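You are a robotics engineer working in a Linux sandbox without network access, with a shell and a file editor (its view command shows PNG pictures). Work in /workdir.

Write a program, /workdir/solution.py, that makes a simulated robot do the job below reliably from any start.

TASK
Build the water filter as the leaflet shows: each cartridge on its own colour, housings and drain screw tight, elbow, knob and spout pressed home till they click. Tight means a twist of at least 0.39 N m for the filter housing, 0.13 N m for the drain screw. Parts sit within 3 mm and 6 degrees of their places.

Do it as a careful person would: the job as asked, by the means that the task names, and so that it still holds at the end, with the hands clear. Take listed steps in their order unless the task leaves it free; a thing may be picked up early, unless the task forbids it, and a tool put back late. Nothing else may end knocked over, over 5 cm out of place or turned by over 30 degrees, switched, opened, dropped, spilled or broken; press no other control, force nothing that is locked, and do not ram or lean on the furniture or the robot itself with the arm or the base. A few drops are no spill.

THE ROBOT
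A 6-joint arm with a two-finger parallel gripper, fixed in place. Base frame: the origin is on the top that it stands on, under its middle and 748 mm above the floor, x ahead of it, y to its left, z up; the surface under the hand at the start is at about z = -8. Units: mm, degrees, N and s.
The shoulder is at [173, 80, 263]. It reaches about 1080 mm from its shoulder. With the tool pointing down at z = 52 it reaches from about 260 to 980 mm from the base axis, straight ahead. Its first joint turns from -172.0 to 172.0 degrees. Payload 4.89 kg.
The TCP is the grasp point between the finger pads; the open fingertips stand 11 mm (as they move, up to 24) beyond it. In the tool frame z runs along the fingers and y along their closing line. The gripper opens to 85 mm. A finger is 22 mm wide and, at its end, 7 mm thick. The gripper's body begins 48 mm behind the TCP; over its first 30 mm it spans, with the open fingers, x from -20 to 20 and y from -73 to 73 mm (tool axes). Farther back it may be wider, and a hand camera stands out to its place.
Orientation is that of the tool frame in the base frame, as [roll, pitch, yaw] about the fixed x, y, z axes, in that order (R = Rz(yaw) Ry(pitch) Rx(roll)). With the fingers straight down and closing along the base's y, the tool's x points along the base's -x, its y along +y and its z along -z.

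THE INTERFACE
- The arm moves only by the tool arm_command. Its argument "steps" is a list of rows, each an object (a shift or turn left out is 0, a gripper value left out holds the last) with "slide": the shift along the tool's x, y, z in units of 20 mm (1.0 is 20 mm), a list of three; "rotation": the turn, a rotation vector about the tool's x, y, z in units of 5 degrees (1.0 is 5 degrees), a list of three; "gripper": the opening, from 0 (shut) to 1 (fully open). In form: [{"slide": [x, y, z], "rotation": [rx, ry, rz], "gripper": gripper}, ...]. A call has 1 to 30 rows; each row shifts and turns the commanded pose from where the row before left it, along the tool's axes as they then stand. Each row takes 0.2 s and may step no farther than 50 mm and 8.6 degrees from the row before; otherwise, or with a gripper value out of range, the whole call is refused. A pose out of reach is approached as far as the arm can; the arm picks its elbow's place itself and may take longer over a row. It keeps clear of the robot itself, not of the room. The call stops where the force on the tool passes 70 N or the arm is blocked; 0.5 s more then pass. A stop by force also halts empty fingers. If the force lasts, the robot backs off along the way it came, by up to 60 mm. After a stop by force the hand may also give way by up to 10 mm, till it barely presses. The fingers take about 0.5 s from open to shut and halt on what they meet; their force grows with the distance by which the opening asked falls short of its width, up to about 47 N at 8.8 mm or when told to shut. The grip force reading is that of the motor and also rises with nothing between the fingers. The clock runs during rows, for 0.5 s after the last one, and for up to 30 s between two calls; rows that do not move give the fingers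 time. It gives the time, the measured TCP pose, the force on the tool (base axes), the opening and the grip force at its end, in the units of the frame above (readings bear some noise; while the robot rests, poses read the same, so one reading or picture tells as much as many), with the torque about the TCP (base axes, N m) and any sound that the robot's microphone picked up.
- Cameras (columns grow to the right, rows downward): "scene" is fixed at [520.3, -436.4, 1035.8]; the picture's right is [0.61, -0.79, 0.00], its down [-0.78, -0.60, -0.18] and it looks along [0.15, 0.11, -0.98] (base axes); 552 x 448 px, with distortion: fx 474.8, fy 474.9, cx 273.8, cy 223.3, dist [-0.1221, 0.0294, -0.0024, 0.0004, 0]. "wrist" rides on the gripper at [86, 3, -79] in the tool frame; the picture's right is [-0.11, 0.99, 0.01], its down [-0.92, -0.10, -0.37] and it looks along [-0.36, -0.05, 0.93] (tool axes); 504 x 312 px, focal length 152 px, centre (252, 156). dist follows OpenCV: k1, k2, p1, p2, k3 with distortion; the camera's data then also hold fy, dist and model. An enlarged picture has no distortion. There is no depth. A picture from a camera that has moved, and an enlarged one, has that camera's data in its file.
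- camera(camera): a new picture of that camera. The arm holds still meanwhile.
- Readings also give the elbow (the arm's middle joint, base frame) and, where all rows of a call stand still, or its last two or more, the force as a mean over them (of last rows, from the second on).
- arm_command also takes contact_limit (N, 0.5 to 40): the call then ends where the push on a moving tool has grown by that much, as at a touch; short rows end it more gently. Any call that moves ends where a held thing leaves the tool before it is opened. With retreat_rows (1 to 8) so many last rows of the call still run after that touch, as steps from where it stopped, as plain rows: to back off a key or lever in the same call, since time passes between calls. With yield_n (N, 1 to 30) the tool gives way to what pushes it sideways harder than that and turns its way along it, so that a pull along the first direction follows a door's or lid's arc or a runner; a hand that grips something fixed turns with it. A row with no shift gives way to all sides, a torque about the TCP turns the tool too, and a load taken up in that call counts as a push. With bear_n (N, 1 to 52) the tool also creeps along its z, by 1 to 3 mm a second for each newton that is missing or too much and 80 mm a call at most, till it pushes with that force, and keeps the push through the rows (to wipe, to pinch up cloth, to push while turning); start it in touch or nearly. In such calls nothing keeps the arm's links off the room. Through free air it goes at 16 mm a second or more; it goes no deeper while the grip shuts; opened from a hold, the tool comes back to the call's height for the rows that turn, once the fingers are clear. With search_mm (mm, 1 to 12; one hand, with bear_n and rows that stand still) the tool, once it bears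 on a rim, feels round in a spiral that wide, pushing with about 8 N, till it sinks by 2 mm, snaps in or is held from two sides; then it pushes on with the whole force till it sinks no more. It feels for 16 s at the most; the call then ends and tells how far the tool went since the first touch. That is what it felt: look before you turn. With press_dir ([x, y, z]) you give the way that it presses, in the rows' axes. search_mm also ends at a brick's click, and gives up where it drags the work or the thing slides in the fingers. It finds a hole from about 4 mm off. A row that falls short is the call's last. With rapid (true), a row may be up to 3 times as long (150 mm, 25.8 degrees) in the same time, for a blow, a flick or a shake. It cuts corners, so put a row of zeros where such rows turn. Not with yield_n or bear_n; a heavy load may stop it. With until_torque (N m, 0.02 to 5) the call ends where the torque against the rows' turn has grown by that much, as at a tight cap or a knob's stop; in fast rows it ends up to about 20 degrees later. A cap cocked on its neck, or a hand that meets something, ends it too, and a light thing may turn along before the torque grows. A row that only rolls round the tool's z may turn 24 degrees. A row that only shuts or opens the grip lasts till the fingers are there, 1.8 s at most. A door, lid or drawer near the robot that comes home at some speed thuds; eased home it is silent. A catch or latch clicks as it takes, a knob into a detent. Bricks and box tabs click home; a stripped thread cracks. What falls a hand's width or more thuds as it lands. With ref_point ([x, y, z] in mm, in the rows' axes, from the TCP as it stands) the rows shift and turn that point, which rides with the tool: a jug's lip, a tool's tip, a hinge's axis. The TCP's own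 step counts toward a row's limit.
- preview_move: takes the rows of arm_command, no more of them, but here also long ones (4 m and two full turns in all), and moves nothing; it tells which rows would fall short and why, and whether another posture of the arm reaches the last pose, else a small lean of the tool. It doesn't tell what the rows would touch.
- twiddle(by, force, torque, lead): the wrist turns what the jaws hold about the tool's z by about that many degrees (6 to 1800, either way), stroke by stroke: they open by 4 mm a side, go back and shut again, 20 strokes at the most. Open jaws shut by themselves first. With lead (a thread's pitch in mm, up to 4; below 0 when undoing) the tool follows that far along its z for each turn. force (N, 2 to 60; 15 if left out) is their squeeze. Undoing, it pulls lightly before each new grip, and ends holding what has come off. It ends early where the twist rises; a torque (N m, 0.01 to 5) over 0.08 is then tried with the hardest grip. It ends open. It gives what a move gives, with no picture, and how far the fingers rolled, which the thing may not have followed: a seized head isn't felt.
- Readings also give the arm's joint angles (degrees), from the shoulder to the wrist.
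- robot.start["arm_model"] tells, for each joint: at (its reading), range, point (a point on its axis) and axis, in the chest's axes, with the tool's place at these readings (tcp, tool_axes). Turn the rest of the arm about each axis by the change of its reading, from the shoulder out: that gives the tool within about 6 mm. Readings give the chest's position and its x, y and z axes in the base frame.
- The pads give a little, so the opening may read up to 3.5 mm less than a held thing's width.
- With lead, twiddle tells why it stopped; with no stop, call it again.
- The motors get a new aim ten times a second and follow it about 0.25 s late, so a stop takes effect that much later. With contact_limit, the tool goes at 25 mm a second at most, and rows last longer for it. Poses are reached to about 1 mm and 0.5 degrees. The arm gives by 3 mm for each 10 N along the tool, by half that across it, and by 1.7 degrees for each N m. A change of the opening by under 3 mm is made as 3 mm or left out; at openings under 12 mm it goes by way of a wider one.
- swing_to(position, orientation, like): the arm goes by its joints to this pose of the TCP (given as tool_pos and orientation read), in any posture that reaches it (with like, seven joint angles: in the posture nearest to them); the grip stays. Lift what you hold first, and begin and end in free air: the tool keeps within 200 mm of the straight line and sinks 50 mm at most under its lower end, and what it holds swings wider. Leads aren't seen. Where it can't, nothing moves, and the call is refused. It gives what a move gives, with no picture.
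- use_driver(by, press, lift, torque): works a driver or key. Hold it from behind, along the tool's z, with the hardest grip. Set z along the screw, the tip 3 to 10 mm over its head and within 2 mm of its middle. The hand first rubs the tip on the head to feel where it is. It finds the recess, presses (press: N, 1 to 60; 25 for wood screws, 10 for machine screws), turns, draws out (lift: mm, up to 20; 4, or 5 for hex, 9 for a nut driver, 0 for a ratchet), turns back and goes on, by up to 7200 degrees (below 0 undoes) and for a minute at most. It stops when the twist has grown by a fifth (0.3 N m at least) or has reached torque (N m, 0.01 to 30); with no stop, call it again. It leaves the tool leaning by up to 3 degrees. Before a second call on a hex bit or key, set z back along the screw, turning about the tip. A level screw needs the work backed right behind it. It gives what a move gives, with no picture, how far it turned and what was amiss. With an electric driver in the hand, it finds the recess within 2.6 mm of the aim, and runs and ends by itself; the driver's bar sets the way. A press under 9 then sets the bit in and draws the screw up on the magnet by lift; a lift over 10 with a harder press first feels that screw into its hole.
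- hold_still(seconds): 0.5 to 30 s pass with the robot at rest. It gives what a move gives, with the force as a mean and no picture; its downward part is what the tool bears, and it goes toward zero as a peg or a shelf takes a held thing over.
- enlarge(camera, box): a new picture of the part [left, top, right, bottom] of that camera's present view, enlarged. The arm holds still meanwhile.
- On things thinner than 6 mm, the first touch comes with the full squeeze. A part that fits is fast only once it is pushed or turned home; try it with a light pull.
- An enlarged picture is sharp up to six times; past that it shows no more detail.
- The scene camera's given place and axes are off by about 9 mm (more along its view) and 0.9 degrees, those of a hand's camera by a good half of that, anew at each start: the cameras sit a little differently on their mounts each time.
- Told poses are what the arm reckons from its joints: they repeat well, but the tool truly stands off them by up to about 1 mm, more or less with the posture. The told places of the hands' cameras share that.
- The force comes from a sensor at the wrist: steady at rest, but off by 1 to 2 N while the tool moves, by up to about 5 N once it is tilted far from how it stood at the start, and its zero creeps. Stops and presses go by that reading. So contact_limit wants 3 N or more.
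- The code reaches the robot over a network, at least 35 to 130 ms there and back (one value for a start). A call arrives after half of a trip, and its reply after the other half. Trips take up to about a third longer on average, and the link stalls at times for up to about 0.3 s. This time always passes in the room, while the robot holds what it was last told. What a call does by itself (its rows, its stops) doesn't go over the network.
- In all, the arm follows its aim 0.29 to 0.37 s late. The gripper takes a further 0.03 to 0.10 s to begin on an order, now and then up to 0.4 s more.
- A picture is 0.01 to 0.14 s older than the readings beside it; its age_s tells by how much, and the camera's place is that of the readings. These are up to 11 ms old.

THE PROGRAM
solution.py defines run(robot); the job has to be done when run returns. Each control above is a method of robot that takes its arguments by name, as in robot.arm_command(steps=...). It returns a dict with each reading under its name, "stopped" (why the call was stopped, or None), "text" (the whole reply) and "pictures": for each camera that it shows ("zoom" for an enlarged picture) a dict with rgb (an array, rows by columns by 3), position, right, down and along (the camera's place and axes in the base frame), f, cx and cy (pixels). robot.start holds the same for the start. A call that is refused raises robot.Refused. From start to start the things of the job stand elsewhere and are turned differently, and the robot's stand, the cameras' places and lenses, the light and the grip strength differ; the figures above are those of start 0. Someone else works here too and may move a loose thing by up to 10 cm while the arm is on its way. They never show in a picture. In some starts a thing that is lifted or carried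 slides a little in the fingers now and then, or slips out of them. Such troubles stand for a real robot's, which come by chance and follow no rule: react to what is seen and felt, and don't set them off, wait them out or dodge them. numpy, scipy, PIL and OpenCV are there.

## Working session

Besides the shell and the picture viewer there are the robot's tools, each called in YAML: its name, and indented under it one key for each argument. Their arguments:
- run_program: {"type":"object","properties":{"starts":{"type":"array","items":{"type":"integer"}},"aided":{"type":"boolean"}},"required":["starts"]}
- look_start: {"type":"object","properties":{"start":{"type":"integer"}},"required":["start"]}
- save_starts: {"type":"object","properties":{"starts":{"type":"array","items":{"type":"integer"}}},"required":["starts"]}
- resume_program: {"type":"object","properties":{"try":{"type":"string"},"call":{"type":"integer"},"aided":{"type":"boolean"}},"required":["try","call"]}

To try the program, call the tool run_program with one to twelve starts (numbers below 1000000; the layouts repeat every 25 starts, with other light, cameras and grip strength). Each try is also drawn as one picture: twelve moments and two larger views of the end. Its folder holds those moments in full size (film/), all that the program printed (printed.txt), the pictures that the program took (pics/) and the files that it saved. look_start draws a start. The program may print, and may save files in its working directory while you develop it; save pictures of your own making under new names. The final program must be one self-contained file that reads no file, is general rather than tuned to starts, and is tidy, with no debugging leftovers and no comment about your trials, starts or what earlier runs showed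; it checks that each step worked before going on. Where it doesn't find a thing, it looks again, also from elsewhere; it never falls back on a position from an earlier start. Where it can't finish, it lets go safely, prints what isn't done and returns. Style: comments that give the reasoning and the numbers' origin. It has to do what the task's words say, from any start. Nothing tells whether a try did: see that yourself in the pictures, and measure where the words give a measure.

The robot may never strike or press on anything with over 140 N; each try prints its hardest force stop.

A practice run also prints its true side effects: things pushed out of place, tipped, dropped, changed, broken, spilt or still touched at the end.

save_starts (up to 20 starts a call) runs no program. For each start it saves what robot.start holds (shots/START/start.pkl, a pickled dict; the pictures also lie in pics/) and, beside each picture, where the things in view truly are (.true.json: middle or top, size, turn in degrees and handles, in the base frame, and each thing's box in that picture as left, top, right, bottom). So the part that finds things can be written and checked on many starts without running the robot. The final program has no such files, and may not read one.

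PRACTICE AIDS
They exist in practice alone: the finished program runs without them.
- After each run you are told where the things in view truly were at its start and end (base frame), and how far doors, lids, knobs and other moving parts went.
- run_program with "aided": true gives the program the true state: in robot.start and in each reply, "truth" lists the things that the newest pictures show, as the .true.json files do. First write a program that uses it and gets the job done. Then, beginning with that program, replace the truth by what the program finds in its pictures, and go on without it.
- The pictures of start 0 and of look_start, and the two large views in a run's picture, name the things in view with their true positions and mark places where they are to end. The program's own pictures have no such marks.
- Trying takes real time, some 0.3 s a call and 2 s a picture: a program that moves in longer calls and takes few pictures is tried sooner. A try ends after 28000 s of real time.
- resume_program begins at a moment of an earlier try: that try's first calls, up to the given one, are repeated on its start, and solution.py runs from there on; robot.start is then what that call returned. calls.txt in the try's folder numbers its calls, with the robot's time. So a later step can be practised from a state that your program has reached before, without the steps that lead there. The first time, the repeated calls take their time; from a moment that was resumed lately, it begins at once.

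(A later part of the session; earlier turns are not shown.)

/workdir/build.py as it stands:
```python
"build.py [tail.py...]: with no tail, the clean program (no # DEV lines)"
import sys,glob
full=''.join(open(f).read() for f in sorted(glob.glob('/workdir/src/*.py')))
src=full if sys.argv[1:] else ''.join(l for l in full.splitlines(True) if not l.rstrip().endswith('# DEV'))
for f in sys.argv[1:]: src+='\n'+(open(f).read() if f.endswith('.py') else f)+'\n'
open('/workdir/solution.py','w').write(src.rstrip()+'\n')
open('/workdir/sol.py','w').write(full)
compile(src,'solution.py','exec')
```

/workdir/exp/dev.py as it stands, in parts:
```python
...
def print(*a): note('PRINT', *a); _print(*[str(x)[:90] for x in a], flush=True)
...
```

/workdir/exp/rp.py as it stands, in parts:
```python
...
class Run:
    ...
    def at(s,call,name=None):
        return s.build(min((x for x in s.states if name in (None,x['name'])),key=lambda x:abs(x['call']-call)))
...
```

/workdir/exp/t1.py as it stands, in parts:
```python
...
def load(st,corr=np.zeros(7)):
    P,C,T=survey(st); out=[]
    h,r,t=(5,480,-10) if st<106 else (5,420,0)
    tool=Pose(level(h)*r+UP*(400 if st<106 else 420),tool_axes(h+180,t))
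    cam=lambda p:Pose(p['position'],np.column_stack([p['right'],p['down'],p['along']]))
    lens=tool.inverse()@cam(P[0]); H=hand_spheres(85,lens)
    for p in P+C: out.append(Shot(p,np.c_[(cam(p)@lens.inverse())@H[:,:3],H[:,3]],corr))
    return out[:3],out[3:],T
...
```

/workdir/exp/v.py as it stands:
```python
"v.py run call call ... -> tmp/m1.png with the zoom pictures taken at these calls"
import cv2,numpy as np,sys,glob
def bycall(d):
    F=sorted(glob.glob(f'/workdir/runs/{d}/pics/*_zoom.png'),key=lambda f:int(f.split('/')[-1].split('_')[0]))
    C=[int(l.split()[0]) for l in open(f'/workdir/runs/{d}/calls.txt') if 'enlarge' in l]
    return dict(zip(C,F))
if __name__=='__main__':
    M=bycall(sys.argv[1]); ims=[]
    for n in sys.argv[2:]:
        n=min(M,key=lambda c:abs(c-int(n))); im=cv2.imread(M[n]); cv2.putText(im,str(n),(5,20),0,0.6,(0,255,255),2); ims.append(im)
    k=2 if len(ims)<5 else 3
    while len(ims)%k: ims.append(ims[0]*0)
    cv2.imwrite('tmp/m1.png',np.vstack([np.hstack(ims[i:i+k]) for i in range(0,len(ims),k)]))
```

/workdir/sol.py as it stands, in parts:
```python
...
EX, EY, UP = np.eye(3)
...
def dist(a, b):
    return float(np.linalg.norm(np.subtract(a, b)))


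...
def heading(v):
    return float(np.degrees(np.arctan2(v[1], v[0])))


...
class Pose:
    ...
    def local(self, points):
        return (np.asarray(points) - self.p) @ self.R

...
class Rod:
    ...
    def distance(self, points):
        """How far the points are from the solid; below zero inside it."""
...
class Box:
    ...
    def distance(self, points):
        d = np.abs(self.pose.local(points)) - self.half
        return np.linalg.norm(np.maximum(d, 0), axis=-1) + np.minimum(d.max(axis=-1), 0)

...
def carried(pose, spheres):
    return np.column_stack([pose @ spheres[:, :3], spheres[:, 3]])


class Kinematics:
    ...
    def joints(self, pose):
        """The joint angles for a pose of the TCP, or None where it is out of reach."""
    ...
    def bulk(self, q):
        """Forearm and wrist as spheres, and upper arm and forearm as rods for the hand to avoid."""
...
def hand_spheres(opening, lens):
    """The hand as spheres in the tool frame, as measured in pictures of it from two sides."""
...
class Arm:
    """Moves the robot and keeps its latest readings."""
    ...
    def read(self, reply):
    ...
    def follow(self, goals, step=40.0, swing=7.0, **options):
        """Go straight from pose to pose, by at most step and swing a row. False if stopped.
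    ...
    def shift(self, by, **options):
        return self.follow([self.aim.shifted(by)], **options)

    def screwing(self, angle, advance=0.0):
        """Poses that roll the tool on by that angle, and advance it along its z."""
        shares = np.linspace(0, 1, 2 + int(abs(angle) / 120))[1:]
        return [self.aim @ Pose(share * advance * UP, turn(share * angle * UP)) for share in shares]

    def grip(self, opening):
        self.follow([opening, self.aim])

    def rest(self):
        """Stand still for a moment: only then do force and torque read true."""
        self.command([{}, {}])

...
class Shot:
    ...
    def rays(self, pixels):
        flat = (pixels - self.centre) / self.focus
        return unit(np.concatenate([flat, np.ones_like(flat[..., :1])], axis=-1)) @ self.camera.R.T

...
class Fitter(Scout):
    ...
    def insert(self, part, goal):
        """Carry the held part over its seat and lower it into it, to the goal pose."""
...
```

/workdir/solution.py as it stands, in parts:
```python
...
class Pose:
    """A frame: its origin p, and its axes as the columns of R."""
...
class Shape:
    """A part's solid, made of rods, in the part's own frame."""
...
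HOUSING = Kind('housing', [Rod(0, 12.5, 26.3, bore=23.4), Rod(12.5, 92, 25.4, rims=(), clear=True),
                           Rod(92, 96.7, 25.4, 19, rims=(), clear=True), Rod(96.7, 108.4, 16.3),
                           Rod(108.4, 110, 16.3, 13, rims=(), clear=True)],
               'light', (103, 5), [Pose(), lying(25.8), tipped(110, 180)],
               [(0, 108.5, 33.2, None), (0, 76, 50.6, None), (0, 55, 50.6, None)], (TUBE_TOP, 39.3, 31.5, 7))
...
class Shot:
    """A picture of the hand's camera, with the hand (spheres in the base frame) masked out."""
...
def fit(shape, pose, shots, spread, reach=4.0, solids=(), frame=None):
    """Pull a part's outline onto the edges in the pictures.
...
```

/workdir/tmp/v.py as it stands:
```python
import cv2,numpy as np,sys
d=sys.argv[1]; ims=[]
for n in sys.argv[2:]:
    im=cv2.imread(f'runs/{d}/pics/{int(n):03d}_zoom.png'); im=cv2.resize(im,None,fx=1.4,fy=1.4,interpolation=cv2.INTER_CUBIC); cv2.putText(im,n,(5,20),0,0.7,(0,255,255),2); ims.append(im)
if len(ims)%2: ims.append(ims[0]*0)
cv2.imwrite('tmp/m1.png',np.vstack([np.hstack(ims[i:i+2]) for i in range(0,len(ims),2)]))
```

resume_program:
  try: "067_start314"
  call: 569
  aided: true

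```text
start 314: the program ran to its end; ended at 590 s after 14 calls; force stops 0; side effects: none; picture: runs/069_start314/film.png
truly, at the start (base frame, mm): filter base middle [668.0, -235.0, 18.0], turned -36.0 degrees; seal ring middle [535.0, -318.0, 8.0], turned 139.0 degrees; core tube middle [857.0, -510.0, 53.0], turned -8.0 degrees; sediment cartridge middle [715.0, -97.0, 41.0], turned 113.0 degrees; seal ring middle [608.0, -364.0, 8.0], turned -54.0 degrees; core tube middle [919.0, -470.0, 53.0], turned -150.0 degrees; carbon cartridge middle [484.0, -386.0, 41.0], turned -39.0 degrees; seal ring middle [667.0, -414.0, 8.0], turned -43.0 degrees; core tube middle [980.0, -430.0, 53.0], turned 137.0 degrees; resin cartridge middle [473.0, -156.0, 41.0], turned 29.0 degrees; filter housing middle [331.0, -204.0, 22.0], turned -143.0 degrees; filter housing middle [396.0, -82.0, 23.0], turned 93.0 degrees; filter housing middle [531.0, 39.0, 23.0], turned 55.0 degrees; inlet elbow middle [870.0, -223.0, 1.0], turned -56.0 degrees; drain screw middle [618.0, -457.0, 6.0], turned 151.0 degrees; flow knob middle [712.0, -533.0, 7.0], turned 143.0 degrees
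truly, at the end (base frame, mm): filter base middle [667.0, -237.0, 18.0], turned -36.0 degrees; seal ring middle [611.0, -162.0, 27.0], turned 153.0 degrees; sediment cartridge middle [611.0, -163.0, 85.0], turned 103.0 degrees; seal ring middle [755.0, -268.0, 27.0], turned -53.0 degrees; core tube middle [683.0, -215.0, 80.0], turned -150.0 degrees; carbon cartridge middle [683.0, -214.0, 85.0], turned -17.0 degrees; seal ring middle [683.0, -215.0, 27.0], turned -34.0 degrees; core tube middle [611.0, -163.0, 80.0], turned 136.0 degrees; resin cartridge middle [757.0, -267.0, 85.0], turned 42.0 degrees; filter housing middle [331.0, -204.0, 22.0], turned -143.0 degrees; filter housing middle [683.0, -215.0, 105.0], turned 59.0 degrees; filter housing middle [756.0, -267.0, 94.0], turned -12.0 degrees; drain screw middle [618.0, -457.0, 6.0], turned 151.0 degrees; flow knob middle [712.0, -533.0, 7.0], turned 143.0 degrees; filter spout middle [1047.0, -361.0, 73.0], turned 78.0 degrees; seal rest middle [602.0, -366.0, -1.0], turned -35.0 degrees
[-0.37 -0.66 -0.66] time: 583.8
tool_pos: [687.7, -208.9, 140.7]
orientation: [-177.9, -48.7, -122.1]
contact_force: [-0.9, -0.3, 1.8]
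wrist_torque: [0.17, -0.13, 0.06]
grip_width: 59.5
grasp_force: 87.6
joint angles: [-
caught [ 687.7 -208.9  140.7] [-0.9 -0.3  1.8] [ 0.17 -0.13  0.06] 59.5 [([685.0, -214.0, 110.0], 3, 59.0), ([667.0, -237.0, 18.0], 0, -36.0)] 
bear 7 [ 688.  -208.7  140.6] [-1.2 -0.1  6.2] [0.13 0.05 0.05] 59.5 [([686.0, -214.0, 110.0], 3, 59.0), ([667.0, -237.0, 18.0], 0, -36.0)] 
bear 1 [ 687.7 -208.8  141. ] [-0.7 -0.9  0.1] [ 0.23 -0.1   0.  ] 59.5 [([686.0, -214.0, 110.0], 3, 59.0), ([667.0, -237.0, 18.0], 0, -36.0)] 
open [ 687.7 -208.8  140.9] [-0.7 -0.7  1.2] [ 0.19 -0.09  0.01] 69.5 [([683.0, -215.0, 105.0], 0, 59.0), ([667.0, -237.0, 18.0], 0, -36.0)] 
up [ 687.6 -208.8  201.2] [-0.9 -0.5  1. ] [ 0.14 -0.1   0.04] 69.5 [([683.0, -215.0, 105.0], 0, 59.0), ([667.0, -237.0, 18.0], 0, -36.0)]
```

```bash
cd /workdir && grep -n "class Shot" -A42 src/d_vision.py | cut -c1-150; grep -n "^def fit" -A8 src/d_vision.py; python3 - <<'EOF'
import sys; sys.path.insert(0,'exp')
from v import bycall
M=bycall('067_start314'); print(M[578]); print(open(M[578].replace('.png','.json')).read())
EOF
```

```text
43:class Shot:
44-    """A picture of the hand's camera, with the hand (spheres in the base frame) masked out."""
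45-
46-    def __init__(self, picture, hand, correction):
47-        self.told, self.told_focus = camera_pose(picture), picture['f']
48-        self.centre = np.array([picture['cx'], picture['cy']]) - 0.5
49-        self.correct(correction)
50-        # Whole numbers, FINE to a grey level, take half the memory of floats.
51-        self.image = (FINE * cv2.GaussianBlur(picture['rgb'], (0, 0), 0.9)).astype(np.uint16)
52-        # Most of a picture is flat, so its weaker slopes tell the grain.
53-        self.grain = max(0.7, float(np.percentile(np.linalg.norm(self.slopes(self.lattice(6))[..., 0], axis=2), 35)))
54-        self.open = self.beside(hand)
55-        self.maps = {}
56-
57-    def correct(self, correction):
58-        """Apply the camera's true offset (3), turn (3) and change of focal length (percent)."""
59-        self.camera = self.told @ Pose(correction[:3], turn(correction[3:6]))
60-        self.eye = self.camera.p
61-        self.focus = self.told_focus * (1 + correction[6] / 100)
62-
63-    @property
64-    def rgb(self):
65-        return self.image / np.float32(FINE)
66-
67-    def colours(self, pixels):
68-        return sample(self.image, pixels) / np.float32(FINE)
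69-
70-    def slopes(self, pixels):
71-        """How the three colours change there, to the right and downward."""
72-        return np.stack([self.colours(pixels + way) - self.colours(pixels - way) for way in np.eye(2)], axis=-1) / 2
73-
74-    def lattice(self, spacing):
75-        steps = (np.arange((spacing - 1) / 2, size, spacing) for size in self.image.shape[1::-1])
76-        return np.stack(np.meshgrid(*steps), axis=-1)
77-
78-    def beside(self, hand):
79-        """A mask of the pixels that the hand leaves open; it is worked out for every sixth."""
80-        hand = hand[self.camera.local(hand[:, :3])[:, 2] > hand[:, 3]]
81-        toward = hand[:, :3] - self.eye
82-        grazing = np.sqrt(dot(toward, toward) - hand[:, 3] ** 2)
83-        free = np.uint8([np.all(row @ toward.T < grazing, axis=1) for row in self.rays(self.lattice(6))])
84-        mask = cv2.resize(free, self.image.shape[1::-1], interpolation=cv2.INTER_NEAREST)
85-        return cv2.erode(mask, np.ones((7, 7), np.uint8), borderValue=0)
233:def fit(shape, pose, shots, spread, reach=4.0, solids=(), frame=None):
234-    """Pull a part's outline onto the edges in the pictures.
235-
236-    spread: how freely it shifts along and turns about the axes of frame, by default level axes
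237-    through its foot if it stands, else through its middle. Gives its pose, and the share of the
238-    outline in view that lies on edges.
239-    """
240-    frame = frame or Pose(pose.p if pose.z[2] > 0.9 else pose @ shape.middle)
241-    guess, change = pose, np.zeros(6)
/workdir/runs/067_start314/pics/619_zoom.png
{"position": [739.6, -265.4, 289.8], "right": [-0.7338, -0.6761, 0.0656], "down": [-0.5989, 0.6895, 0.4074], "along": [-0.3207, 0.2596, -0.9109], "f": 219.9, "cx": 267.5, "cy": 192.8, "age_s": 0.052}
```

```bash
cd /workdir && python3 build.py >/dev/null && cat > exp/h1.py <<'EOF'
import sys, json; sys.path.insert(0,'exp'); sys.path.insert(0,'.')
from v import bycall
from solution import *
np.set_printoptions(precision=1, suppress=True)
M=bycall('067_start314')
def shot(n):
    p=json.load(open(M[n].replace('.png','.json'))); p['rgb']=cv2.imread(M[n])[...,::-1].copy()
    return Shot(p,np.array([[0,0,-1000.,1]]),np.zeros(7))
sh=Shape(HOUSING.rods,1.174)
for n in (574,578,586,589,597,600):
    s=shot(n); out=[]
    for c in ((683,-215),(756,-267)):
        best=max((fit(sh,Pose((*c,z-64.6)),[s],(3,3,3,.3,.3,.01),5.0) for z in range(88,116,3)),key=share_of)
        out+= [best[0]@sh.middle, round(best[1],2)]
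    print(n,s.eye,*out)
EOF
python3 exp/h1.py
```

```text
574 [ 694.5 -201.9  324.2] [ 685.1 -214.1   88.6] 0.17 [ 755.1 -265.7  109. ] 0.17
578 [ 739.6 -265.4  289.8] [ 683.9 -213.4   96.7] 0.09 [ 757.  -265.2  111.5] 0.09
586 [ 740.3 -265.7  289.8] [ 683.8 -213.7   93.9] 0.11 [ 756. -267.   88.] 0.0
589 [ 739.7 -266.3  289.6] [ 682.6 -215.1  109. ] 0.08 [ 756.9 -267.   114.2] 0.08
597 [ 740.1 -266.9  288.6] [ 684.5 -215.8   91.1] 0.11 [ 756. -267.   88.] 0.0
600 [ 739.9 -265.5  289.6] [ 682.5 -215.1   90.6] 0.07 [ 757.1 -264.8  111.5] 0.14
```

```bash
cd /workdir && cat > exp/p70.py <<'EOF'
np.set_printoptions(precision=2, suppress=True, linewidth=200)
def run(robot):
    arm = Arm.__new__(Arm); arm.robot = robot; arm.heard, arm.zero, arm.zero_torque = '', 0.0, np.zeros(3)
    arm.read(robot.start); arm.aim = arm.pose
    def show(tag):
        T = robot.camera(camera='wrist').get('truth') or []
        H = [t for t in T if t['name'] == 'filter housing' and dist(t['centre'][:2], (684, -216)) < 25][:1]
        B = [t for t in T if t['name'] == 'filter base'][:1]
        print(tag, arm.pose.p, arm.force, arm.torque, arm.opening, arm.squeeze, [(t['centre'], t['tilt'], t['yaw']) for t in H + B], arm.heard)
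    show('there')
    w = arm.opening
    arm.grip(w - 9.8); show('light')
    arm.rest(); show('light')
    arm.grip(w - 13); show('more')
    arm.grip(0); show('shut')
    arm.grip(w); show('open')
EOF
python3 build.py exp/p70.py
```

```text
(no output)
```

resume_program:
  try: "067_start314"
  call: 581
  aided: true

```text
start 314: the program ran to its end; ended at 607 s after 11 calls; force stops 0; side effects: the hand isn't clear of wf housing1; picture: runs/070_start314/film.png
truly, at the start (base frame, mm): filter base middle [668.0, -235.0, 18.0], turned -36.0 degrees; seal ring middle [535.0, -318.0, 8.0], turned 139.0 degrees; core tube middle [857.0, -510.0, 53.0], turned -8.0 degrees; sediment cartridge middle [715.0, -97.0, 41.0], turned 113.0 degrees; seal ring middle [608.0, -364.0, 8.0], turned -54.0 degrees; core tube middle [919.0, -470.0, 53.0], turned -150.0 degrees; carbon cartridge middle [484.0, -386.0, 41.0], turned -39.0 degrees; seal ring middle [667.0, -414.0, 8.0], turned -43.0 degrees; core tube middle [980.0, -430.0, 53.0], turned 137.0 degrees; resin cartridge middle [473.0, -156.0, 41.0], turned 29.0 degrees; filter housing middle [331.0, -204.0, 22.0], turned -143.0 degrees; filter housing middle [396.0, -82.0, 23.0], turned 93.0 degrees; filter housing middle [531.0, 39.0, 23.0], turned 55.0 degrees; inlet elbow middle [870.0, -223.0, 1.0], turned -56.0 degrees; drain screw middle [618.0, -457.0, 6.0], turned 151.0 degrees; flow knob middle [712.0, -533.0, 7.0], turned 143.0 degrees
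truly, at the end (base frame, mm): filter base middle [667.0, -237.0, 18.0], turned -36.0 degrees; seal ring middle [611.0, -162.0, 27.0], turned 153.0 degrees; sediment cartridge middle [611.0, -163.0, 85.0], turned 103.0 degrees; seal ring middle [755.0, -268.0, 27.0], turned -53.0 degrees; carbon cartridge middle [683.0, -214.0, 85.0], turned -17.0 degrees; seal ring middle [683.0, -215.0, 27.0], turned -34.0 degrees; core tube middle [611.0, -163.0, 80.0], turned 136.0 degrees; resin cartridge middle [757.0, -267.0, 85.0], turned 42.0 degrees; filter housing middle [331.0, -204.0, 22.0], turned -143.0 degrees; filter housing middle [684.0, -215.0, 94.0], turned 60.0 degrees; filter housing middle [756.0, -267.0, 94.0], turned -12.0 degrees; inlet elbow middle [870.0, -223.0, 1.0], turned -56.0 degrees; drain screw middle [618.0, -457.0, 6.0], turned 151.0 degrees; flow knob middle [712.0, -533.0, 7.0], turned 143.0 degrees; filter spout middle [1047.0, -361.0, 73.0], turned 78.0 degrees; seal rest middle [602.0, -366.0, -1.0], turned -35.0 degrees
there [ 684.  -215.8  179.9] [-1.1 -0.5  0.2] [ 0.08 -0.14  0.02] 47.2 0.4 [([684.0, -216.0, 94.0], 0, 60.0), ([667.0, -237.0, 18.0], 0, -36.0)] 
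light [ 684.1 -215.7  180.3] [-0.5 -0.2  1.8] [ 0.01 -0.06  0.01] 37.2 0.0 [([684.0, -216.0, 94.0], 0, 60.0), ([667.0, -237.0, 18.0], 0, -36.0)] 
light [ 684.1 -215.7  180.3] [-0.4 -0.5  1.6] [ 0.05 -0.08  0.02] 37.2 0.7 [([684.0, -216.0, 94.0], 0, 60.0), ([667.0, -237.0, 18.0], 0, -36.0)] 
more [ 683.9 -215.8  180.3] [-0.7 -0.4  2.6] [ 0.08 -0.06  0.01] 36.0 21.9 [([684.0, -215.0, 94.0], 0, 60.0), ([667.0, -237.0, 18.0], 0, -36.0)] 
shut [ 683.8 -215.8  180.1] [-0.8 -0.3  2.7] [ 0.05 -0.03  0.01] 36.0 85.8 [([684.0, -215.0, 94.0], 0, 60.0), ([667.0, -237.0, 18.0], 0, -36.0)] 
open [ 683.7 -215.7  179.7] [-1.  -0.3 -0.2] [ 0.05 -0.13  0.02] 48.0 0.7 [([684.0, -215.0, 94.0], 0, 60.0), ([667.0, -237.0, 18.0], 0, -36.0)]
```

```bash
cd /workdir && cat > exp/p71.py <<'EOF'
np.set_printoptions(precision=2, suppress=True, linewidth=200)
def run(robot):
    arm = Arm.__new__(Arm); arm.robot = robot; arm.heard, arm.zero, arm.zero_torque = '', 0.0, np.zeros(3)
    arm.read(robot.start); arm.aim = arm.pose
    def show(tag):
        T = robot.camera(camera='wrist').get('truth') or []
        H = [t for t in T if t['name'] == 'filter housing' and dist(t['centre'][:2], (684, -216)) < 25][:1]
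        B = [t for t in T if t['name'] == 'filter base'][:1]
        print(tag, arm.pose.p[2], arm.force, arm.torque[2], arm.opening, [(t['centre'][2], t['tilt'], t['yaw']) for t in H + B], arm.heard, bool(arm.stopped))
    w = arm.opening
    arm.shift(-10 * UP); arm.grip(0); show('grip')
    arm.follow(arm.screwing(30), swing=3, until_torque=0.15); show('turn')
    arm.follow(arm.screwing(-30), swing=3, until_torque=0.15); show('back')
    for k in range(5):
        ok = arm.shift(4 * UP, step=2, contact_limit=5); show('up')
        if not ok or arm.force[2] < -5: break
    arm.shift(-25 * UP, step=2, contact_limit=4); show('down')
    arm.grip(w); show('open')
EOF
python3 build.py exp/p71.py
```

```text
(no output)
```

resume_program:
  try: "067_start314"
  call: 581
  aided: true

```text
start 314: the program ran to its end; ended at 613 s after 15 calls; force stops 0; side effects: the hand isn't clear of wf housing1; picture: runs/071_start314/film.png
truly, at the start (base frame, mm): filter base middle [668.0, -235.0, 18.0], turned -36.0 degrees; seal ring middle [535.0, -318.0, 8.0], turned 139.0 degrees; core tube middle [857.0, -510.0, 53.0], turned -8.0 degrees; sediment cartridge middle [715.0, -97.0, 41.0], turned 113.0 degrees; seal ring middle [608.0, -364.0, 8.0], turned -54.0 degrees; core tube middle [919.0, -470.0, 53.0], turned -150.0 degrees; carbon cartridge middle [484.0, -386.0, 41.0], turned -39.0 degrees; seal ring middle [667.0, -414.0, 8.0], turned -43.0 degrees; core tube middle [980.0, -430.0, 53.0], turned 137.0 degrees; resin cartridge middle [473.0, -156.0, 41.0], turned 29.0 degrees; filter housing middle [331.0, -204.0, 22.0], turned -143.0 degrees; filter housing middle [396.0, -82.0, 23.0], turned 93.0 degrees; filter housing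 middle [531.0, 39.0, 23.0], turned 55.0 degrees; inlet elbow middle [870.0, -223.0, 1.0], turned -56.0 degrees; drain screw middle [618.0, -457.0, 6.0], turned 151.0 degrees; flow knob middle [712.0, -533.0, 7.0], turned 143.0 degrees
truly, at the end (base frame, mm): filter base middle [668.0, -236.0, 18.0], turned -36.0 degrees; seal ring middle [612.0, -161.0, 27.0], turned 153.0 degrees; sediment cartridge middle [611.0, -162.0, 85.0], turned 103.0 degrees; seal ring middle [755.0, -266.0, 27.0], turned -53.0 degrees; core tube middle [684.0, -214.0, 80.0], turned -151.0 degrees; carbon cartridge middle [684.0, -213.0, 85.0], turned -17.0 degrees; seal ring middle [684.0, -213.0, 27.0], turned -37.0 degrees; core tube middle [612.0, -162.0, 80.0], turned 136.0 degrees; resin cartridge middle [757.0, -266.0, 85.0], turned 42.0 degrees; filter housing middle [331.0, -204.0, 22.0], turned -143.0 degrees; filter housing middle [684.0, -214.0, 105.0], turned 60.0 degrees; filter housing middle [756.0, -266.0, 94.0], turned -12.0 degrees; inlet elbow middle [870.0, -223.0, 1.0], turned -56.0 degrees; drain screw middle [618.0, -457.0, 6.0], turned 151.0 degrees; flow knob middle [712.0, -533.0, 7.0], turned 143.0 degrees; filter spout middle [1047.0, -361.0, 73.0], turned 78.0 degrees
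grip 169.4 [-1.4 -0.1  0.7] 0.02 39.6 [(95.0, 0, 60.0), (18.0, 0, -36.0)]  False
turn 169.4 [-0.1  0.5 -0.1] 0.02 39.6 [(95.0, 0, 30.0), (18.0, 0, -36.0)]  False
back 169.5 [ 0.2 -0.2 -0.2] 0.01 39.6 [(94.0, 0, 60.0), (18.0, 0, -36.0)]  False
up 173.2 [-1.1 -0.2 -2. ] 0.02 39.6 [(98.0, 0, 60.0), (18.0, 0, -36.0)]  False
up 179.7 [-0.4  2.4 -0.2] 0.03 39.6 [(105.0, 0, 60.0), (18.0, 0, -36.0)]  True
down 179.7 [-1.3  0.5 -1. ] 0.04 39.6 [(105.0, 0, 60.0), (18.0, 0, -36.0)]  True
open 179.7 [-1.9  0.4 -1. ] 0.02 47.2 [(105.0, 0, 60.0), (18.0, 0, -36.0)]  False
```

```bash
cd /workdir; python3 - <<'EOF'
import sys, json, itertools; sys.path.insert(0,'exp')
from v import bycall
M=bycall('067_start317')
L=[l.split() for l in open('runs/067_start317/calls.txt') if l[0].isdigit()]
L=[l for l in L if float(l[1])>300]
out=[]
for k,g in itertools.groupby(L,key=lambda l:l[3]):
    g=list(g); s=f'{g[0][0]}-{g[-1][0]} {g[-1][1]} {k[:3]}'
    if k=='enlarge': 
        j=json.load(open(M[int(g[0][0])].replace('.png','.json'))); s+=str([round(x) for x in j['position']])
    out.append(s)
print('; '.join(out))
EOF
grep -n "def travel" -A26 src/h_scout.py
```

```text
343-344 302.6 arm; 345-345 302.7 enl[679, -496, 172]; 346-346 304.2 arm; 347-347 304.3 pre; 348-351 312.5 arm; 352-352 312.7 pre; 353-353 314.4 arm; 354-354 314.4 enl[659, -386, 422]; 355-355 314.6 pre; 356-356 316.9 arm; 357-357 317.0 enl[620, -508, 393]; 358-358 317.3 pre; 359-359 319.4 arm; 360-360 319.5 enl[718, -422, 330]; 361-361 319.7 pre; 362-362 322.0 arm; 363-364 322.1 enl[591, -549, 287]; 365-366 322.4 pre; 367-367 328.3 arm; 368-369 328.5 enl[687, -188, 244]; 370-370 331.8 pre; 371-371 334.5 arm; 372-372 334.6 enl[698, -341, 215]; 373-374 334.9 pre; 375-375 340.4 arm; 376-377 340.6 enl[524, -429, 196]; 378-378 341.6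 pre; 379-380 349.4 arm; 381-381 349.5 enl[607, -402, 234]; 382-385 358.5 arm; 386-386 358.6 enl[606, -402, 127]; 387-387 360.1 arm; 388-388 360.3 pre; 389-390 368.4 arm; 391-393 368.7 enl[544, -241, 136]; 394-399 377.5 arm; 400-402 378.6 enl[545, -242, 162]; 403-403 378.8 pre; 404-404 381.1 arm; 405-405 381.2 enl[554, -247, 251]; 406-406 381.4 pre; 407-407 383.1 arm; 408-408 383.3 enl[596, -289, 252]; 409-409 385.0 pre; 410-410 387.9 arm; 411-411 388.0 enl[585, -554, 213]; 412-415 394.4 arm; 416-416 394.5 enl[586, -554, 173]; 417-417 396.0 arm; 418-418 396.1 pre; 419-422 403.5 arm; 423-423 403.6 pre; 424-424 405.3 arm; 425-425 405.4 enl[615, -543, 418]; 426-426 405.6 pre; 427-427 407.5 arm; 428-428 407.6 enl[521, -599, 390]; 429-429 407.9 pre; 430-430 409.8 arm; 431-432 410.0 enl[473, -610, 283]; 433-434 410.2 pre; 435-435 414.1 arm; 436-436 414.2 enl[737, -443, 284]; 437-439 414.6 pre; 440-441 423.1 arm; 442-443 423.2 enl[622, -732, 287]; 444-445 431.7 pre; 446-446 436.2 arm; 447-447 436.3 enl[751, -492, 286]; 448-448 436.5 pre; 449-449 438.8 arm; 450-450 438.9 enl[827, -374, 253]; 451-452 452.1 pre; 453-453 457.4 arm; 454-455 457.6 enl[686, -604, 195]; 456-456 457.8 pre; 457-457 460.1 arm; 458-458 460.2 enl[629, -721, 212]; 459-461 461.1 pre; 462-462 464.6 arm; 463-463 464.7 enl[681, -584, 283]; 464-466 465.0 pre; 467-467 469.3 arm; 468-468 469.4 enl[790, -472, 235]; 469-469 469.7 pre; 470-471 477.3 arm; 472-480 478.1 enl[386, 30, 509]; 481-481 478.2 pre; 482-482 481.3 arm; 483-491 482.2 enl[637, -162, 488]; 492-492 482.3 pre; 493-493 485.4 arm; 494-502 486.2 enl[527, -431, 480]; 503-503 486.3 pre; 504-504 489.4 arm; 505-513 490.3 enl[273, -275, 508]; 514-514 513.2 pre; 515-515 517.9 arm; 516-516 518.0 enl[528, -694, 198]; 517-517 518.2 pre; 518-518 521.9 arm; 519-520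 522.1 enl[635, -646, 198]; 521-521 522.6 pre; 522-526 533.7 arm; 527-527 533.8 enl[568, -771, 254]; 528-529 534.2 pre; 530-530 539.3 arm; 531-532 539.4 enl[703, -401, 378]; 533-533 539.6 pre; 534-534 542.5 arm; 535-536 542.7 enl[667, -62, 367]; 537-537 546.3 pre; 538-538 550.8 arm; 539-540 551.0 enl[643, -647, 199]; 541-541 551.1 pre; 542-542 553.8 arm; 543-543 553.9 enl[543, -778, 215]; 544-544 554.4 pre; 545-550 570.2 arm; 551-551 570.2 enl[470, -789, 136]; 552-552 570.6 pre; 553-554 577.8 arm; 555-556 577.9 enl[562, -662, 199]; 557-557 578.1 pre; 558-558 580.8 arm; 559-559 580.9 enl[393, -809, 222]; 560-560 581.5 pre; 561-566 597.4 arm; 567-567 597.5 enl[567, -771, 233]; 568-569 597.9 pre; 570-571 604.8 arm; 572-573 605.0 enl[703, -406, 378]; 574-574 605.2 pre; 575-575 608.1 arm; 576-577 608.2 enl[663, -67, 367]; 578-578 611.7 pre; 579-579 616.2 arm; 580-581 616.4 enl[639, -646, 198]; 582-582 616.5 pre; 583-583 619.2 arm; 584-584 619.3 enl[543, -778, 215]; 585-585 619.8 pre; 586-591 635.5 arm; 592-592 635.6 enl[470, -790, 136]; 593-593 635.9 pre; 594-595 643.1 arm; 596-597 643.3 enl[562, -663, 199]; 598-598 643.4 pre; 599-599 646.1 arm; 600-600 646.2 enl[394, -810, 222]; 601-601 646.8 pre; 602-604 659.7 arm; 605-609 660.2 pre; 610-612 669.7 arm
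35:    def travel(self, goal):
36-        arm, bench = self.arm, self.bench
37-        arm.unloaded()
38-        way = self.planner.route(arm.pose, goal, self.body(), Obstacles(bench.obstacles(bench.held)))
39-        # A tight stretch is taken slowly, ready to stop at a touch.
40-        for tight, stretch in itertools.groupby(way, key=lambda step: step[1]):
41-            arm.follow([pose for pose, _ in stretch], **({'contact_limit': 12} if tight else {}))
42-            note('  tight', arm.pose.p) if tight else 0  # DEV
43-            self.keep_track()
44-            if arm.stopped:
45-                raise Blocked(arm.stopped)
46-
47-    def overview(self, bearing, radius, tilt):
48-        camera = self.camera
49-        # Brackets and lenses differ: at no tilt, the picture is to reach 25 degrees back toward the robot.
50-        edge = camera.lens.R @ (0, -camera.picture['cy'], camera.picture['f'])
51-        axes = tool_axes(bearing + 180, tilt + 25 - np.degrees(np.arctan2(edge[0], edge[2])))
52-        self.travel(self.planner.lifted(Pose(radius * level(bearing), axes), OVERVIEW_HEIGHT))
53-        return camera.panorama()
54-
55-    def overviews(self):
56-        return [self.overview(heading(self.bench.base.p) + aside, radius, tilt) for aside, radius, tilt in OVERVIEWS]
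57-
58-    def survey(self):
59-        """Find the base, learn the camera's error on it, and take stock of the parts."""
60-        bench, camera = self.bench, self.camera
61-        for bearing in (-15, 25, -55, 65):
```

```bash
cd /workdir && python3 exp/v.py 067_start317 516 520 527 543 551 559; grep -n "def nudge" -A34 src/g_plan.py; grep -n "def push_walls_back" -A16 src/f_bench.py; grep -n "def add_wall\|def set_wall\|walls" src/*.py | cut -c1-170
```

```text
307:    def nudge(self, part):
308-        """Where the shut fingertips come down beside the part to push it toward more room, and the push."""
309-        bench, body, skin = self.bench, self.body(0), part.pose @ part.shape.skin
310-        bulk, options = skin.mean(axis=0), []
311-        for (push, room), azimuth, tilt in itertools.product(self.pushes(part), range(0, 360, 90), range(-45, 46, 15)):
312-            way, axes, edgewise = unit(push), tool_axes(heading(push) + azimuth, tilt), azimuth % 180 == 0
313-            # The tips meet it in line with its bulk, so that it doesn't just swing round.
314-            in_line = np.abs((skin - bulk) @ cross(UP, way)) < 14
315-            behind = ((bulk - skin[in_line]) @ way).max(initial=0) + 14 + edgewise * (4 + 20 * abs(axes[2, 0]))
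316-            lowest = bench.floor_at(bulk) + 3 + PAD_WIDTH / 2 * abs(axes[2, 0])
317-            for rise in (max(lowest - bulk[2], -8), 8):
318-                tool = Pose(bulk - behind * way + rise * UP - tip_length(0) * axes[:, 2], axes)
319-                options.append((slant(tool) + 5 * edgewise + max(rise, 0) - room, tool, push))
320-        around, including = Obstacles(bench.obstacles(part)), Obstacles(bench.obstacles())
321-        best = (np.inf, None, None)
322-        for cost, tool, push in sorted(options, key=lambda option: option[0]):
323-            if cost < best[0]:
324-                cost += max(self.strain(tool.shifted(share * push), body, around) for share in np.linspace(0, 1, 6))
325-            if cost < best[0]:
326-                cost += self.way_out(tool, 0, including, self.hover(part, part.pose))[0]
327-            if cost < best[0]:
328-                best = cost, tool, push
329-        if best[1] is None:
330-            raise Trouble('no way to grip it')
331-        note('  nudge %.0f' % best[0], best[2], 'az %.0f tilt %.0f' % (heading(best[1].y) + 90, np.degrees(np.arcsin(best[1].x[2]))))  # DEV
332-        return best[1:]
333-
334-    def pick_cost(self, part, more=()):
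335-        """The cost of just getting hold of the part, perhaps with more solids in the way."""
336-        grasps = self.grasps(part, part.pose, part.kind.grips) if part.pose else ()
337-        picks = self.picks(part, part.pose or Pose(), grasps, self.bench.obstacles(part) + list(more))
338-        return next(map(cost_of, picks), np.inf)
339-
340-    def blocks(self, other, part):
341-        """Whether the other part is loose, and all that keeps the hand from the part."""
87:    def push_walls_back(self):
88-        """No wall can stand nearer than where a part has been seen."""
89-        skin = np.concatenate([part.pose @ part.shape.skin for part in self.parts if part.pose] + [[self.centre]])
90-        self.walls = [wall.placed(Pose(max(-wall.distance(skin).min(), 0) * wall.pose.x)) for wall in self.walls]
91-
92-    def floor_at(self, point):
93-        """The height of the table or the flat top under the point."""
94-        under = np.r_[point[:2], self.table + 1]
95-        return max([self.table] + [top.middle[2] + top.half[2] for top in self.tops() if top.distance(under) < 0])
96-
97-    def places(self, centre, radius):
98-        """Points on the table, or on what stands flat on it, where a part may be."""
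99-        places = ground_grid(centre, radius, self.table)
100-        for board in self.boards:
101-            local = board.pose.local(places)
102-            places = places[(local[:, 1] < -board.half[1]) | (np.abs(local[:, 0]) > board.half[0])]
103-        for wall in self.walls:
src/f_bench.py:21:        self.boards, self.walls, self.ridge, self.discs, self.parts = [], [], [], [], []
src/f_bench.py:31:        self.place_walls(shots)
src/f_bench.py:71:        """All that the arm can hit: also the table, the walls, and the robot's own stand and foot."""
src/f_bench.py:72:        return self.solids(without) + self.unsure + self.ridge + self.walls + [
src/f_bench.py:76:    def place_walls(self, shots):
src/f_bench.py:84:            self.walls = [Box((gap, -2000, -2000), (500, 2000, 2000), side)
src/f_bench.py:87:    def push_walls_back(self):
src/f_bench.py:90:        self.walls = [wall.placed(Pose(max(-wall.distance(skin).min(), 0) * wall.pose.x)) for wall in self.walls]
src/f_bench.py:103:        for wall in self.walls:
src/g_plan.py:294:        beside = [solid for solid in self.bench.solids(part) + self.bench.walls
src/h_scout.py:79:        bench.push_walls_back()
src/i_job.py:288:                bench.push_walls_back()
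```

View /workdir/tmp/m1.png

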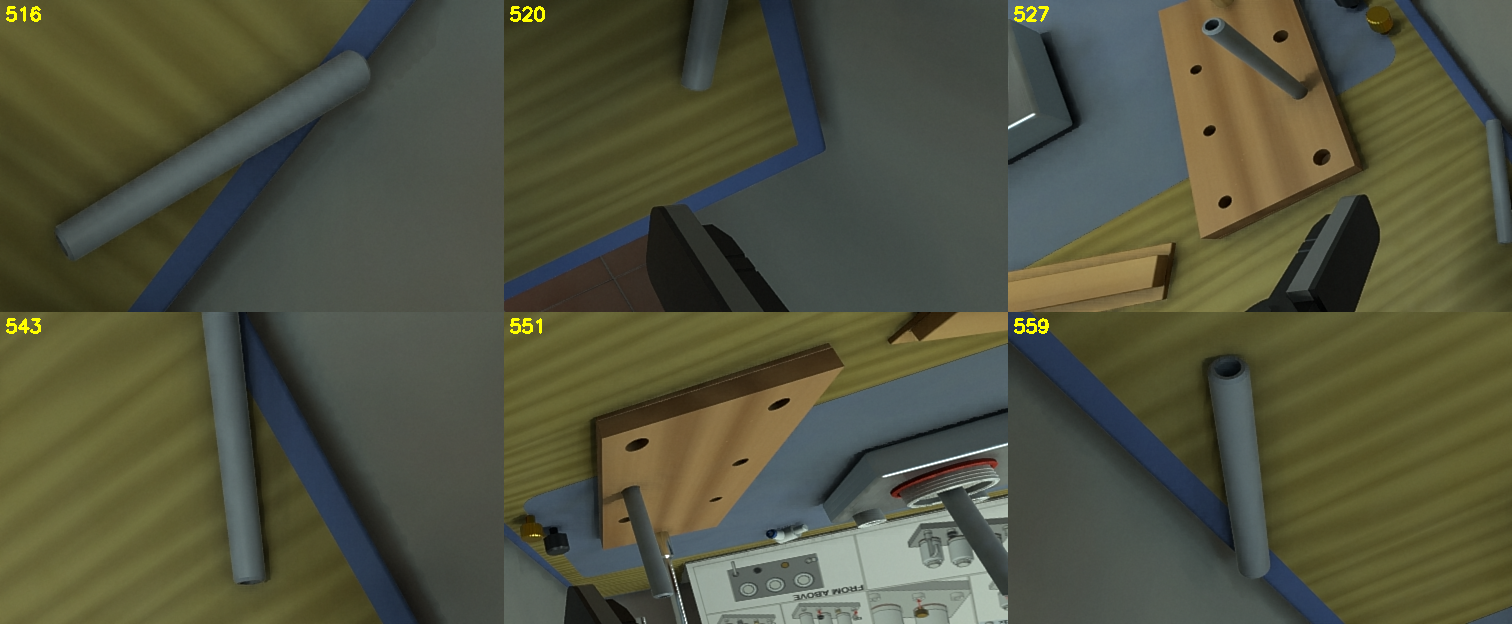

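```bash
cd /workdir && sed -n 60,92p src/f_bench.py; grep -n "def find_edge" -A32 src/e_search.py | cut -c1-150; cat exp/rp.py | head -50; cat > exp/p72.py <<'EOF'
np.set_printoptions(precision=2, suppress=True, linewidth=200)
def run(robot):
    print(robot.start['text'][:420])
    robot.camera(camera='scene'); robot.camera(camera='wrist')
EOF
python3 build.py exp/p72.py
```

```text
        """The flat things that a part can rest on, beside the table."""
        plate = self.base and PLATE.placed(self.base, self.scale)
        return [top for top in (plate, self.rack) if top]

    def solids(self, without=None):
        """All that can hide a part."""
        return (self.boards + self.tops()
                + [rod.placed(self.base, self.scale) for rod in BASE_RODS + BOSS_CORES if self.base]
                + [solid for part in self.parts if part is not without and part.pose for solid in part.solids()])

    def obstacles(self, without=None):
        """All that the arm can hit: also the table, the walls, and the robot's own stand and foot."""
        return self.solids(without) + self.unsure + self.ridge + self.walls + [
            Box((-2000, -2000, -2000), (2000, 2000, self.table)), Box((-160, -160, -20), (160, 160, 0)),
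            Rod((60, 0, 0), (60, 0, 350), 90)]

    def place_walls(self, shots):
        """The bench is in a corner: one wall is behind the leaflets, the other beyond its right end."""
        if self.boards:
            board = min(self.boards, key=lambda board: dist(board.middle, self.centre))
            frame = Pose(self.centre, turn(UP * heading(board.pose.x)))
            end = find_table_end(shots, frame)
            # In pictures of the room they stand at least 50 mm behind the leaflet and 12 beyond the wood.
            back = Pose(board.pose @ (board.half * (0, -1, 1)), (end or frame).R @ turn(UP * 90))
            self.walls = [Box((gap, -2000, -2000), (500, 2000, 2000), side)
                          for gap, side in ((50, back), (12, end)) if side]

    def push_walls_back(self):
        """No wall can stand nearer than where a part has been seen."""
        skin = np.concatenate([part.pose @ part.shape.skin for part in self.parts if part.pose] + [[self.centre]])
        self.walls = [wall.placed(Pose(max(-wall.distance(skin).min(), 0) * wall.pose.x)) for wall in self.walls]

    def floor_at(self, point):
"replay: R=Run('018_start0'); f,args,shots=R.at(call,name) rebuilds the Fitter at a logged call; draw(shot,[(shape,pose,colour)])"
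import sys; sys.path+=['.','exp']
from data import *
import types,sol,builtins
from montage import montage
np.set_printoptions(precision=1,suppress=True,linewidth=200)
sol.note=lambda *a:print(*a); sol._true=lambda *a:''
class Run:
    def __init__(s,name):
        s.d=glob.glob('/workdir/runs/'+name)[0]; s.L=pickle.load(open(s.d+'/log.pkl','rb')); s.F=files(s.d); s.lens=Pose(*s.L['lens'])
        s.first=np.r_[0,np.cumsum([r*c for r,c,*_ in s.L['log']])]; s.states=s.L['states']; s.st=int(s.d.split('start')[-1].split('_')[0])
    def shot(s,n):
        rows,cols,tp,tR,w=s.L['log'][n]; F=iter(s.F[s.first[n]:])
        sh=Shot(mosaic([[pic(next(F)) for i in range(cols)] for j in range(rows)]),carried(Pose(tp,tR),hand_spheres(w,s.lens)),s.L['cal'][3]); sh.tool=Pose(tp,tR); return sh
    def at(s,call,name=None):
        return s.build(min((x for x in s.states if name in (None,x['name'])),key=lambda x:abs(x['call']-call)))
    def build(s,x):
        f=Fitter(types.SimpleNamespace(preview_move=lambda **k:{'text':''},start=pickle.load(open('shots/%d/start.pkl'%(s.st%25),'rb')))); b=f.bench
        f.camera.lens=f.planner.lens=s.lens
        P=lambda p:p and Pose(*p); B=lambda v:v and Box(-v[2],v[2],Pose(v[0],v[1]))
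        b.base,b.scale,b.table,b.white,b.walls,b.rack,b.ridge,b.boards=P(x['base']),x['scale'],x['table'],x['white'],[B(v) for v in x.get('walls',[])],B(x['rack']),[B(x['ridge'])] if x['ridge'] else [],[B(v) for v in x['boards']]
        b.centre=P(s.states[0]['base']).p
        for name,pose,at,facing,seated,fast in x['parts']:
            p=Part([k for k,_ in KIT if k.name==name][0],b.scale,P(pose)); p.at,p.facing,p.seated,p.fast=at,facing,seated,fast; b.parts.append(p)
        f.arm.pose=f.arm.aim=P(x['tool']); f.arm.q=x['q']; f.arm.opening=x['opening']
        if x.get('held') is not None: b.held,b.hold=b.parts[x['held']],P(x['hold'])
        args=[b.parts[v] if t=='part' else P(v) if t=='pose' else [s.shot(n) for n in v] if t=='shots' else v for t,v in x['args']]
        n=iter(range(x['shot'],9999)); f.camera.look=lambda *a,**k:s.shot(next(n))
        return f,args,x
def draw(shot,items,solids=(),size=620,crop=None,gain=1.3):
    im=np.clip(shot.rgb[...,::-1]*gain,0,255).astype('u1'); lo=np.zeros(2)
    if crop is not None:
        px=shot.project(crop); lo=np.clip(px.min(0)-25,0,None).astype(int); hi=(px.max(0)+25).astype(int); im=im[lo[1]:hi[1],lo[0]:hi[0]]
    k=size/max(im.shape); im=cv2.resize(im,None,fx=k,fy=k,interpolation=cv2.INTER_CUBIC)
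    for (shape,pose),c in zip(items,[(0,255,0),(255,0,255),(0,255,255),(255,255,0)]*9):
        for u in (shot.project(shot.outline(shape,pose,7*shot.pixel_size(pose@shape.middle)/k,solids)[0])-lo+0.5)*k-0.5: cv2.circle(im,tuple((u*16).astype(int)),12,c,-1,cv2.LINE_AA,4)
    return im
```

resume_program:
  try: "067_start317"
  call: 523
  aided: true

```text
start 317: the program ran to its end; ended at 531 s after 2 calls; force stops 0; side effects: none; picture: runs/072_start317/film.png
truly, at the start (base frame, mm): filter base middle [597.0, -259.0, 16.0], turned 134.0 degrees; seal ring middle [468.0, -312.0, 9.0], turned -49.0 degrees; core tube middle [626.0, -621.0, 47.0], turned 146.0 degrees; sediment cartridge middle [535.0, -45.0, 37.0], turned 117.0 degrees; seal ring middle [490.0, -397.0, 9.0], turned 115.0 degrees; core tube middle [680.0, -586.0, 47.0], turned 54.0 degrees; carbon cartridge middle [611.0, -85.0, 37.0], turned -8.0 degrees; seal ring middle [524.0, -480.0, 9.0], turned -68.0 degrees; core tube middle [735.0, -551.0, 47.0], turned -13.0 degrees; resin cartridge middle [418.0, -77.0, 37.0], turned 48.0 degrees; filter housing middle [386.0, -191.0, 51.0], turned 122.0 degrees; filter housing middle [264.0, -342.0, 20.0], turned 87.0 degrees; filter housing middle [466.0, 67.0, 20.0], turned -67.0 degrees; inlet elbow middle [795.0, -268.0, 1.0], turned 87.0 degrees; drain screw middle [760.0, -636.0, 6.0], turned -76.0 degrees; flow knob middle [789.0, -597.0, 8.0], turned 122.0 degrees
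truly, at the end (base frame, mm): filter base middle [598.0, -258.0, 16.0], turned 134.0 degrees; seal ring middle [526.0, -218.0, 24.0], turned -35.0 degrees; core tube middle [623.0, -762.0, 0.0], turned 102.0 degrees; sediment cartridge middle [535.0, -45.0, 37.0], turned 117.0 degrees; seal ring middle [636.0, -331.0, 24.0], turned 144.0 degrees; core tube middle [681.0, -586.0, 47.0], turned 54.0 degrees; carbon cartridge middle [611.0, -85.0, 37.0], turned -8.0 degrees; seal ring middle [580.0, -275.0, 24.0], turned -48.0 degrees; core tube middle [635.0, -331.0, 71.0], turned -45.0 degrees; resin cartridge middle [418.0, -77.0, 37.0], turned 48.0 degrees; filter housing middle [386.0, -191.0, 51.0], turned 122.0 degrees; filter housing middle [264.0, -342.0, 20.0], turned 87.0 degrees; filter housing middle [466.0, 67.0, 20.0], turned -67.0 degrees; inlet elbow middle [795.0, -268.0, 1.0], turned 87.0 degrees; drain screw middle [760.0, -636.0, 6.0], turned -76.0 degrees; flow knob middle [789.0, -597.0, 8.0], turned 122.0 degrees
time: 530.6
tool_pos: [575.3, -770.8, 147.6]
orientation: [179.7, -50.0, 11.3]
contact_force: [-5.1, 4.8, 2.3]
wrist_torque: [-0.45, -0.15, -0.44]
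grip_width: 85.1
grasp_force: 0.0
joint angles: [-76.4, 67.3, 0.0, 42.1, 112.6, 40.0, 94.0]
elbow: [158.9, -379.0, 427.0]
joints allow a turn about the tool's z of: [80.0, -270.0]
chest position: [0.2, -0.1, 263.0]
chest axes: [[1.0, 0.0, 0.0], [0.0, 1.0, 0.0], [0.0, 0.0,
```

```bash
cd /workdir; python3 build.py >/dev/null; ls sol.py exp/sol.py 2>/dev/null; cat > exp/w9.py <<'EOF'
from rp import *
import json
from v import bycall
R=Run('068_start317'); f,a,x=R.at(100); b=f.bench
W=b.walls[1]; print('wall normal',heading(W.pose.x),'face at',W.pose@(-W.half[0],0,0), 'table',b.table)
M=bycall('067_start317')
def shot(n):
    p=json.load(open(M[n].replace('.png','.json'))); p['rgb']=cv2.imread(M[n])[...,::-1].copy()
    return Shot(p,np.array([[0,0,-1000.,1]]),R.L['cal'][3])
for n,px in ((520,[(795-504,143),(762-504,0),(825-504,150),(790-504,0)]),(527,[(1398-1008,0),(1487-1008,120)])):
    s=shot(n)
    for u in px:
        r=s.rays(np.array(u,float)); p=s.eye+r*(b.table-s.eye[2])/r[2]; print(n,u,p,W.distance(p))
tool=Pose([575.3,-770.8,147.6],Rotation.from_euler('xyz',[179.7,-50,11.3],degrees=True).as_matrix())
S=carried(tool,hand_spheres(85.,R.lens)); d=W.distance(S[:,:3])-S[:,3]; print('hand gap',d.min(),tool.local(S[d.argmin(),:3]))
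k=f.arm.kinematics; S=k.bulk(k.joints(tool))[0]; d=W.distance(S[:,:3])-S[:,3]; print('arm gap',d.min(),tool.local(S[d.argmin(),:3]))
EOF
cd /workdir && PYTHONPATH=exp python3 exp/w9.py; grep -n "def find_table_end" -A32 src/e_search.py | cut -c1-150
```

```text
sol.py
159:def find_table_end(shots, frame):
160-    """A frame on the table's end, x outward, where the wood meets the bluish edging; None if that doesn't show."""
161-    x, y = np.meshgrid(np.arange(200, 800, 2.0), np.arange(-400, 400, 8.0))
162-    best = (0.4, None)
163-    for yaw in np.arange(-12, 12.1, 0.5):
164-        turned, total, count = frame.turned(turn(UP * yaw)), 0.0, 20
165-        points = turned @ np.dstack([x, y, 0 * x])
166-        for shot in shots:
167-            blue = np.log(shot.colours(shot.project(points)) + 8) @ (-1, 0, 1)
168-            seen = shot.shows(points)
169-            seen = seen[:, 3:] & seen[:, :-3]
170-            total = total + np.sum(seen * np.clip(2 * (blue[:, 3:] - blue[:, :-3]), -1, 1), axis=0)
171-            count = count + seen.sum(axis=0)
172-        if np.max(total / count) > best[0]:
173-            best = np.max(total / count), turned.shifted((x[0, np.argmax(total / count)] + 3) * turned.x)
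174-    return best[1]
175-
176-
177-def find_boards(shots, table, white):
178-    """The leaflets as boxes that take in the stand behind them.
179-
180-    Any long straight edge may be a board's foot; it is one where, all round the rim, the paper is
181-    nearly white and lighter than what lies beyond.
182-    """
183-    corners = np.array([(x * BOARD_WIDTH / 2, 0, z * BOARD_HEIGHT) for x, z in ((-1, 0), (1, 0), (1, 1), (-1, 1))])
184-    sides = list(zip(corners, np.roll(corners, -1, axis=0)))
185-    rim = np.concatenate([np.linspace(a, b, 14)[1:-1] for a, b in sides])
186-    inward = np.repeat([4 * cross(unit(b - a), EY) for a, b in sides], 12, axis=0)
187-    light = [cv2.dilate(np.log(TONES['light'](*cv2.split(shot.rgb / white)) + 0.05), np.ones((3, 3), np.uint8))
188-             for shot in shots]
189-
190-    def merits(pose, size, shifts, first=None):
191-        total, count = 0.0, 30Traceback (most recent call last):
  File "/workdir/exp/w9.py", line 1, in <module>
    from rp import *
  File "/workdir/exp/rp.py", line 3, in <module>
    from data import *
  File "/workdir/exp/data.py", line 1, in <module>
    import json,glob,pickle,os,numpy as np,cv2
ModuleNotFoundError: No module named 'cv2'
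```

```bash
cd /workdir && python3 exp/w9.py
```

```text
wall normal -50.08064554233377 face at [ 873.1 -589.9   -5.2] table -6.3746824210028254
520 (291, 143) [ 550.7 -840.5   -6.4] 14.68176389719514
520 (258, 0) [ 614.9 -790.4   -6.4] 11.906346819304332
520 (321, 150) [ 549.2 -859.    -6.4] 1.5281634409321896
520 (286, 0) [ 617.  -803.1   -6.4] 0.8604057074462332
527 (390, 0) [ 798.9 -641.1   -6.4] 8.43016361719367
527 (479, 120) [ 674.6 -746.    -6.4] 7.669215743217336
hand gap -3.629171440389456 [  7.   68.5 -39.3]
arm gap 94.34404193604053 [  -0.     0.  -242.1]
```

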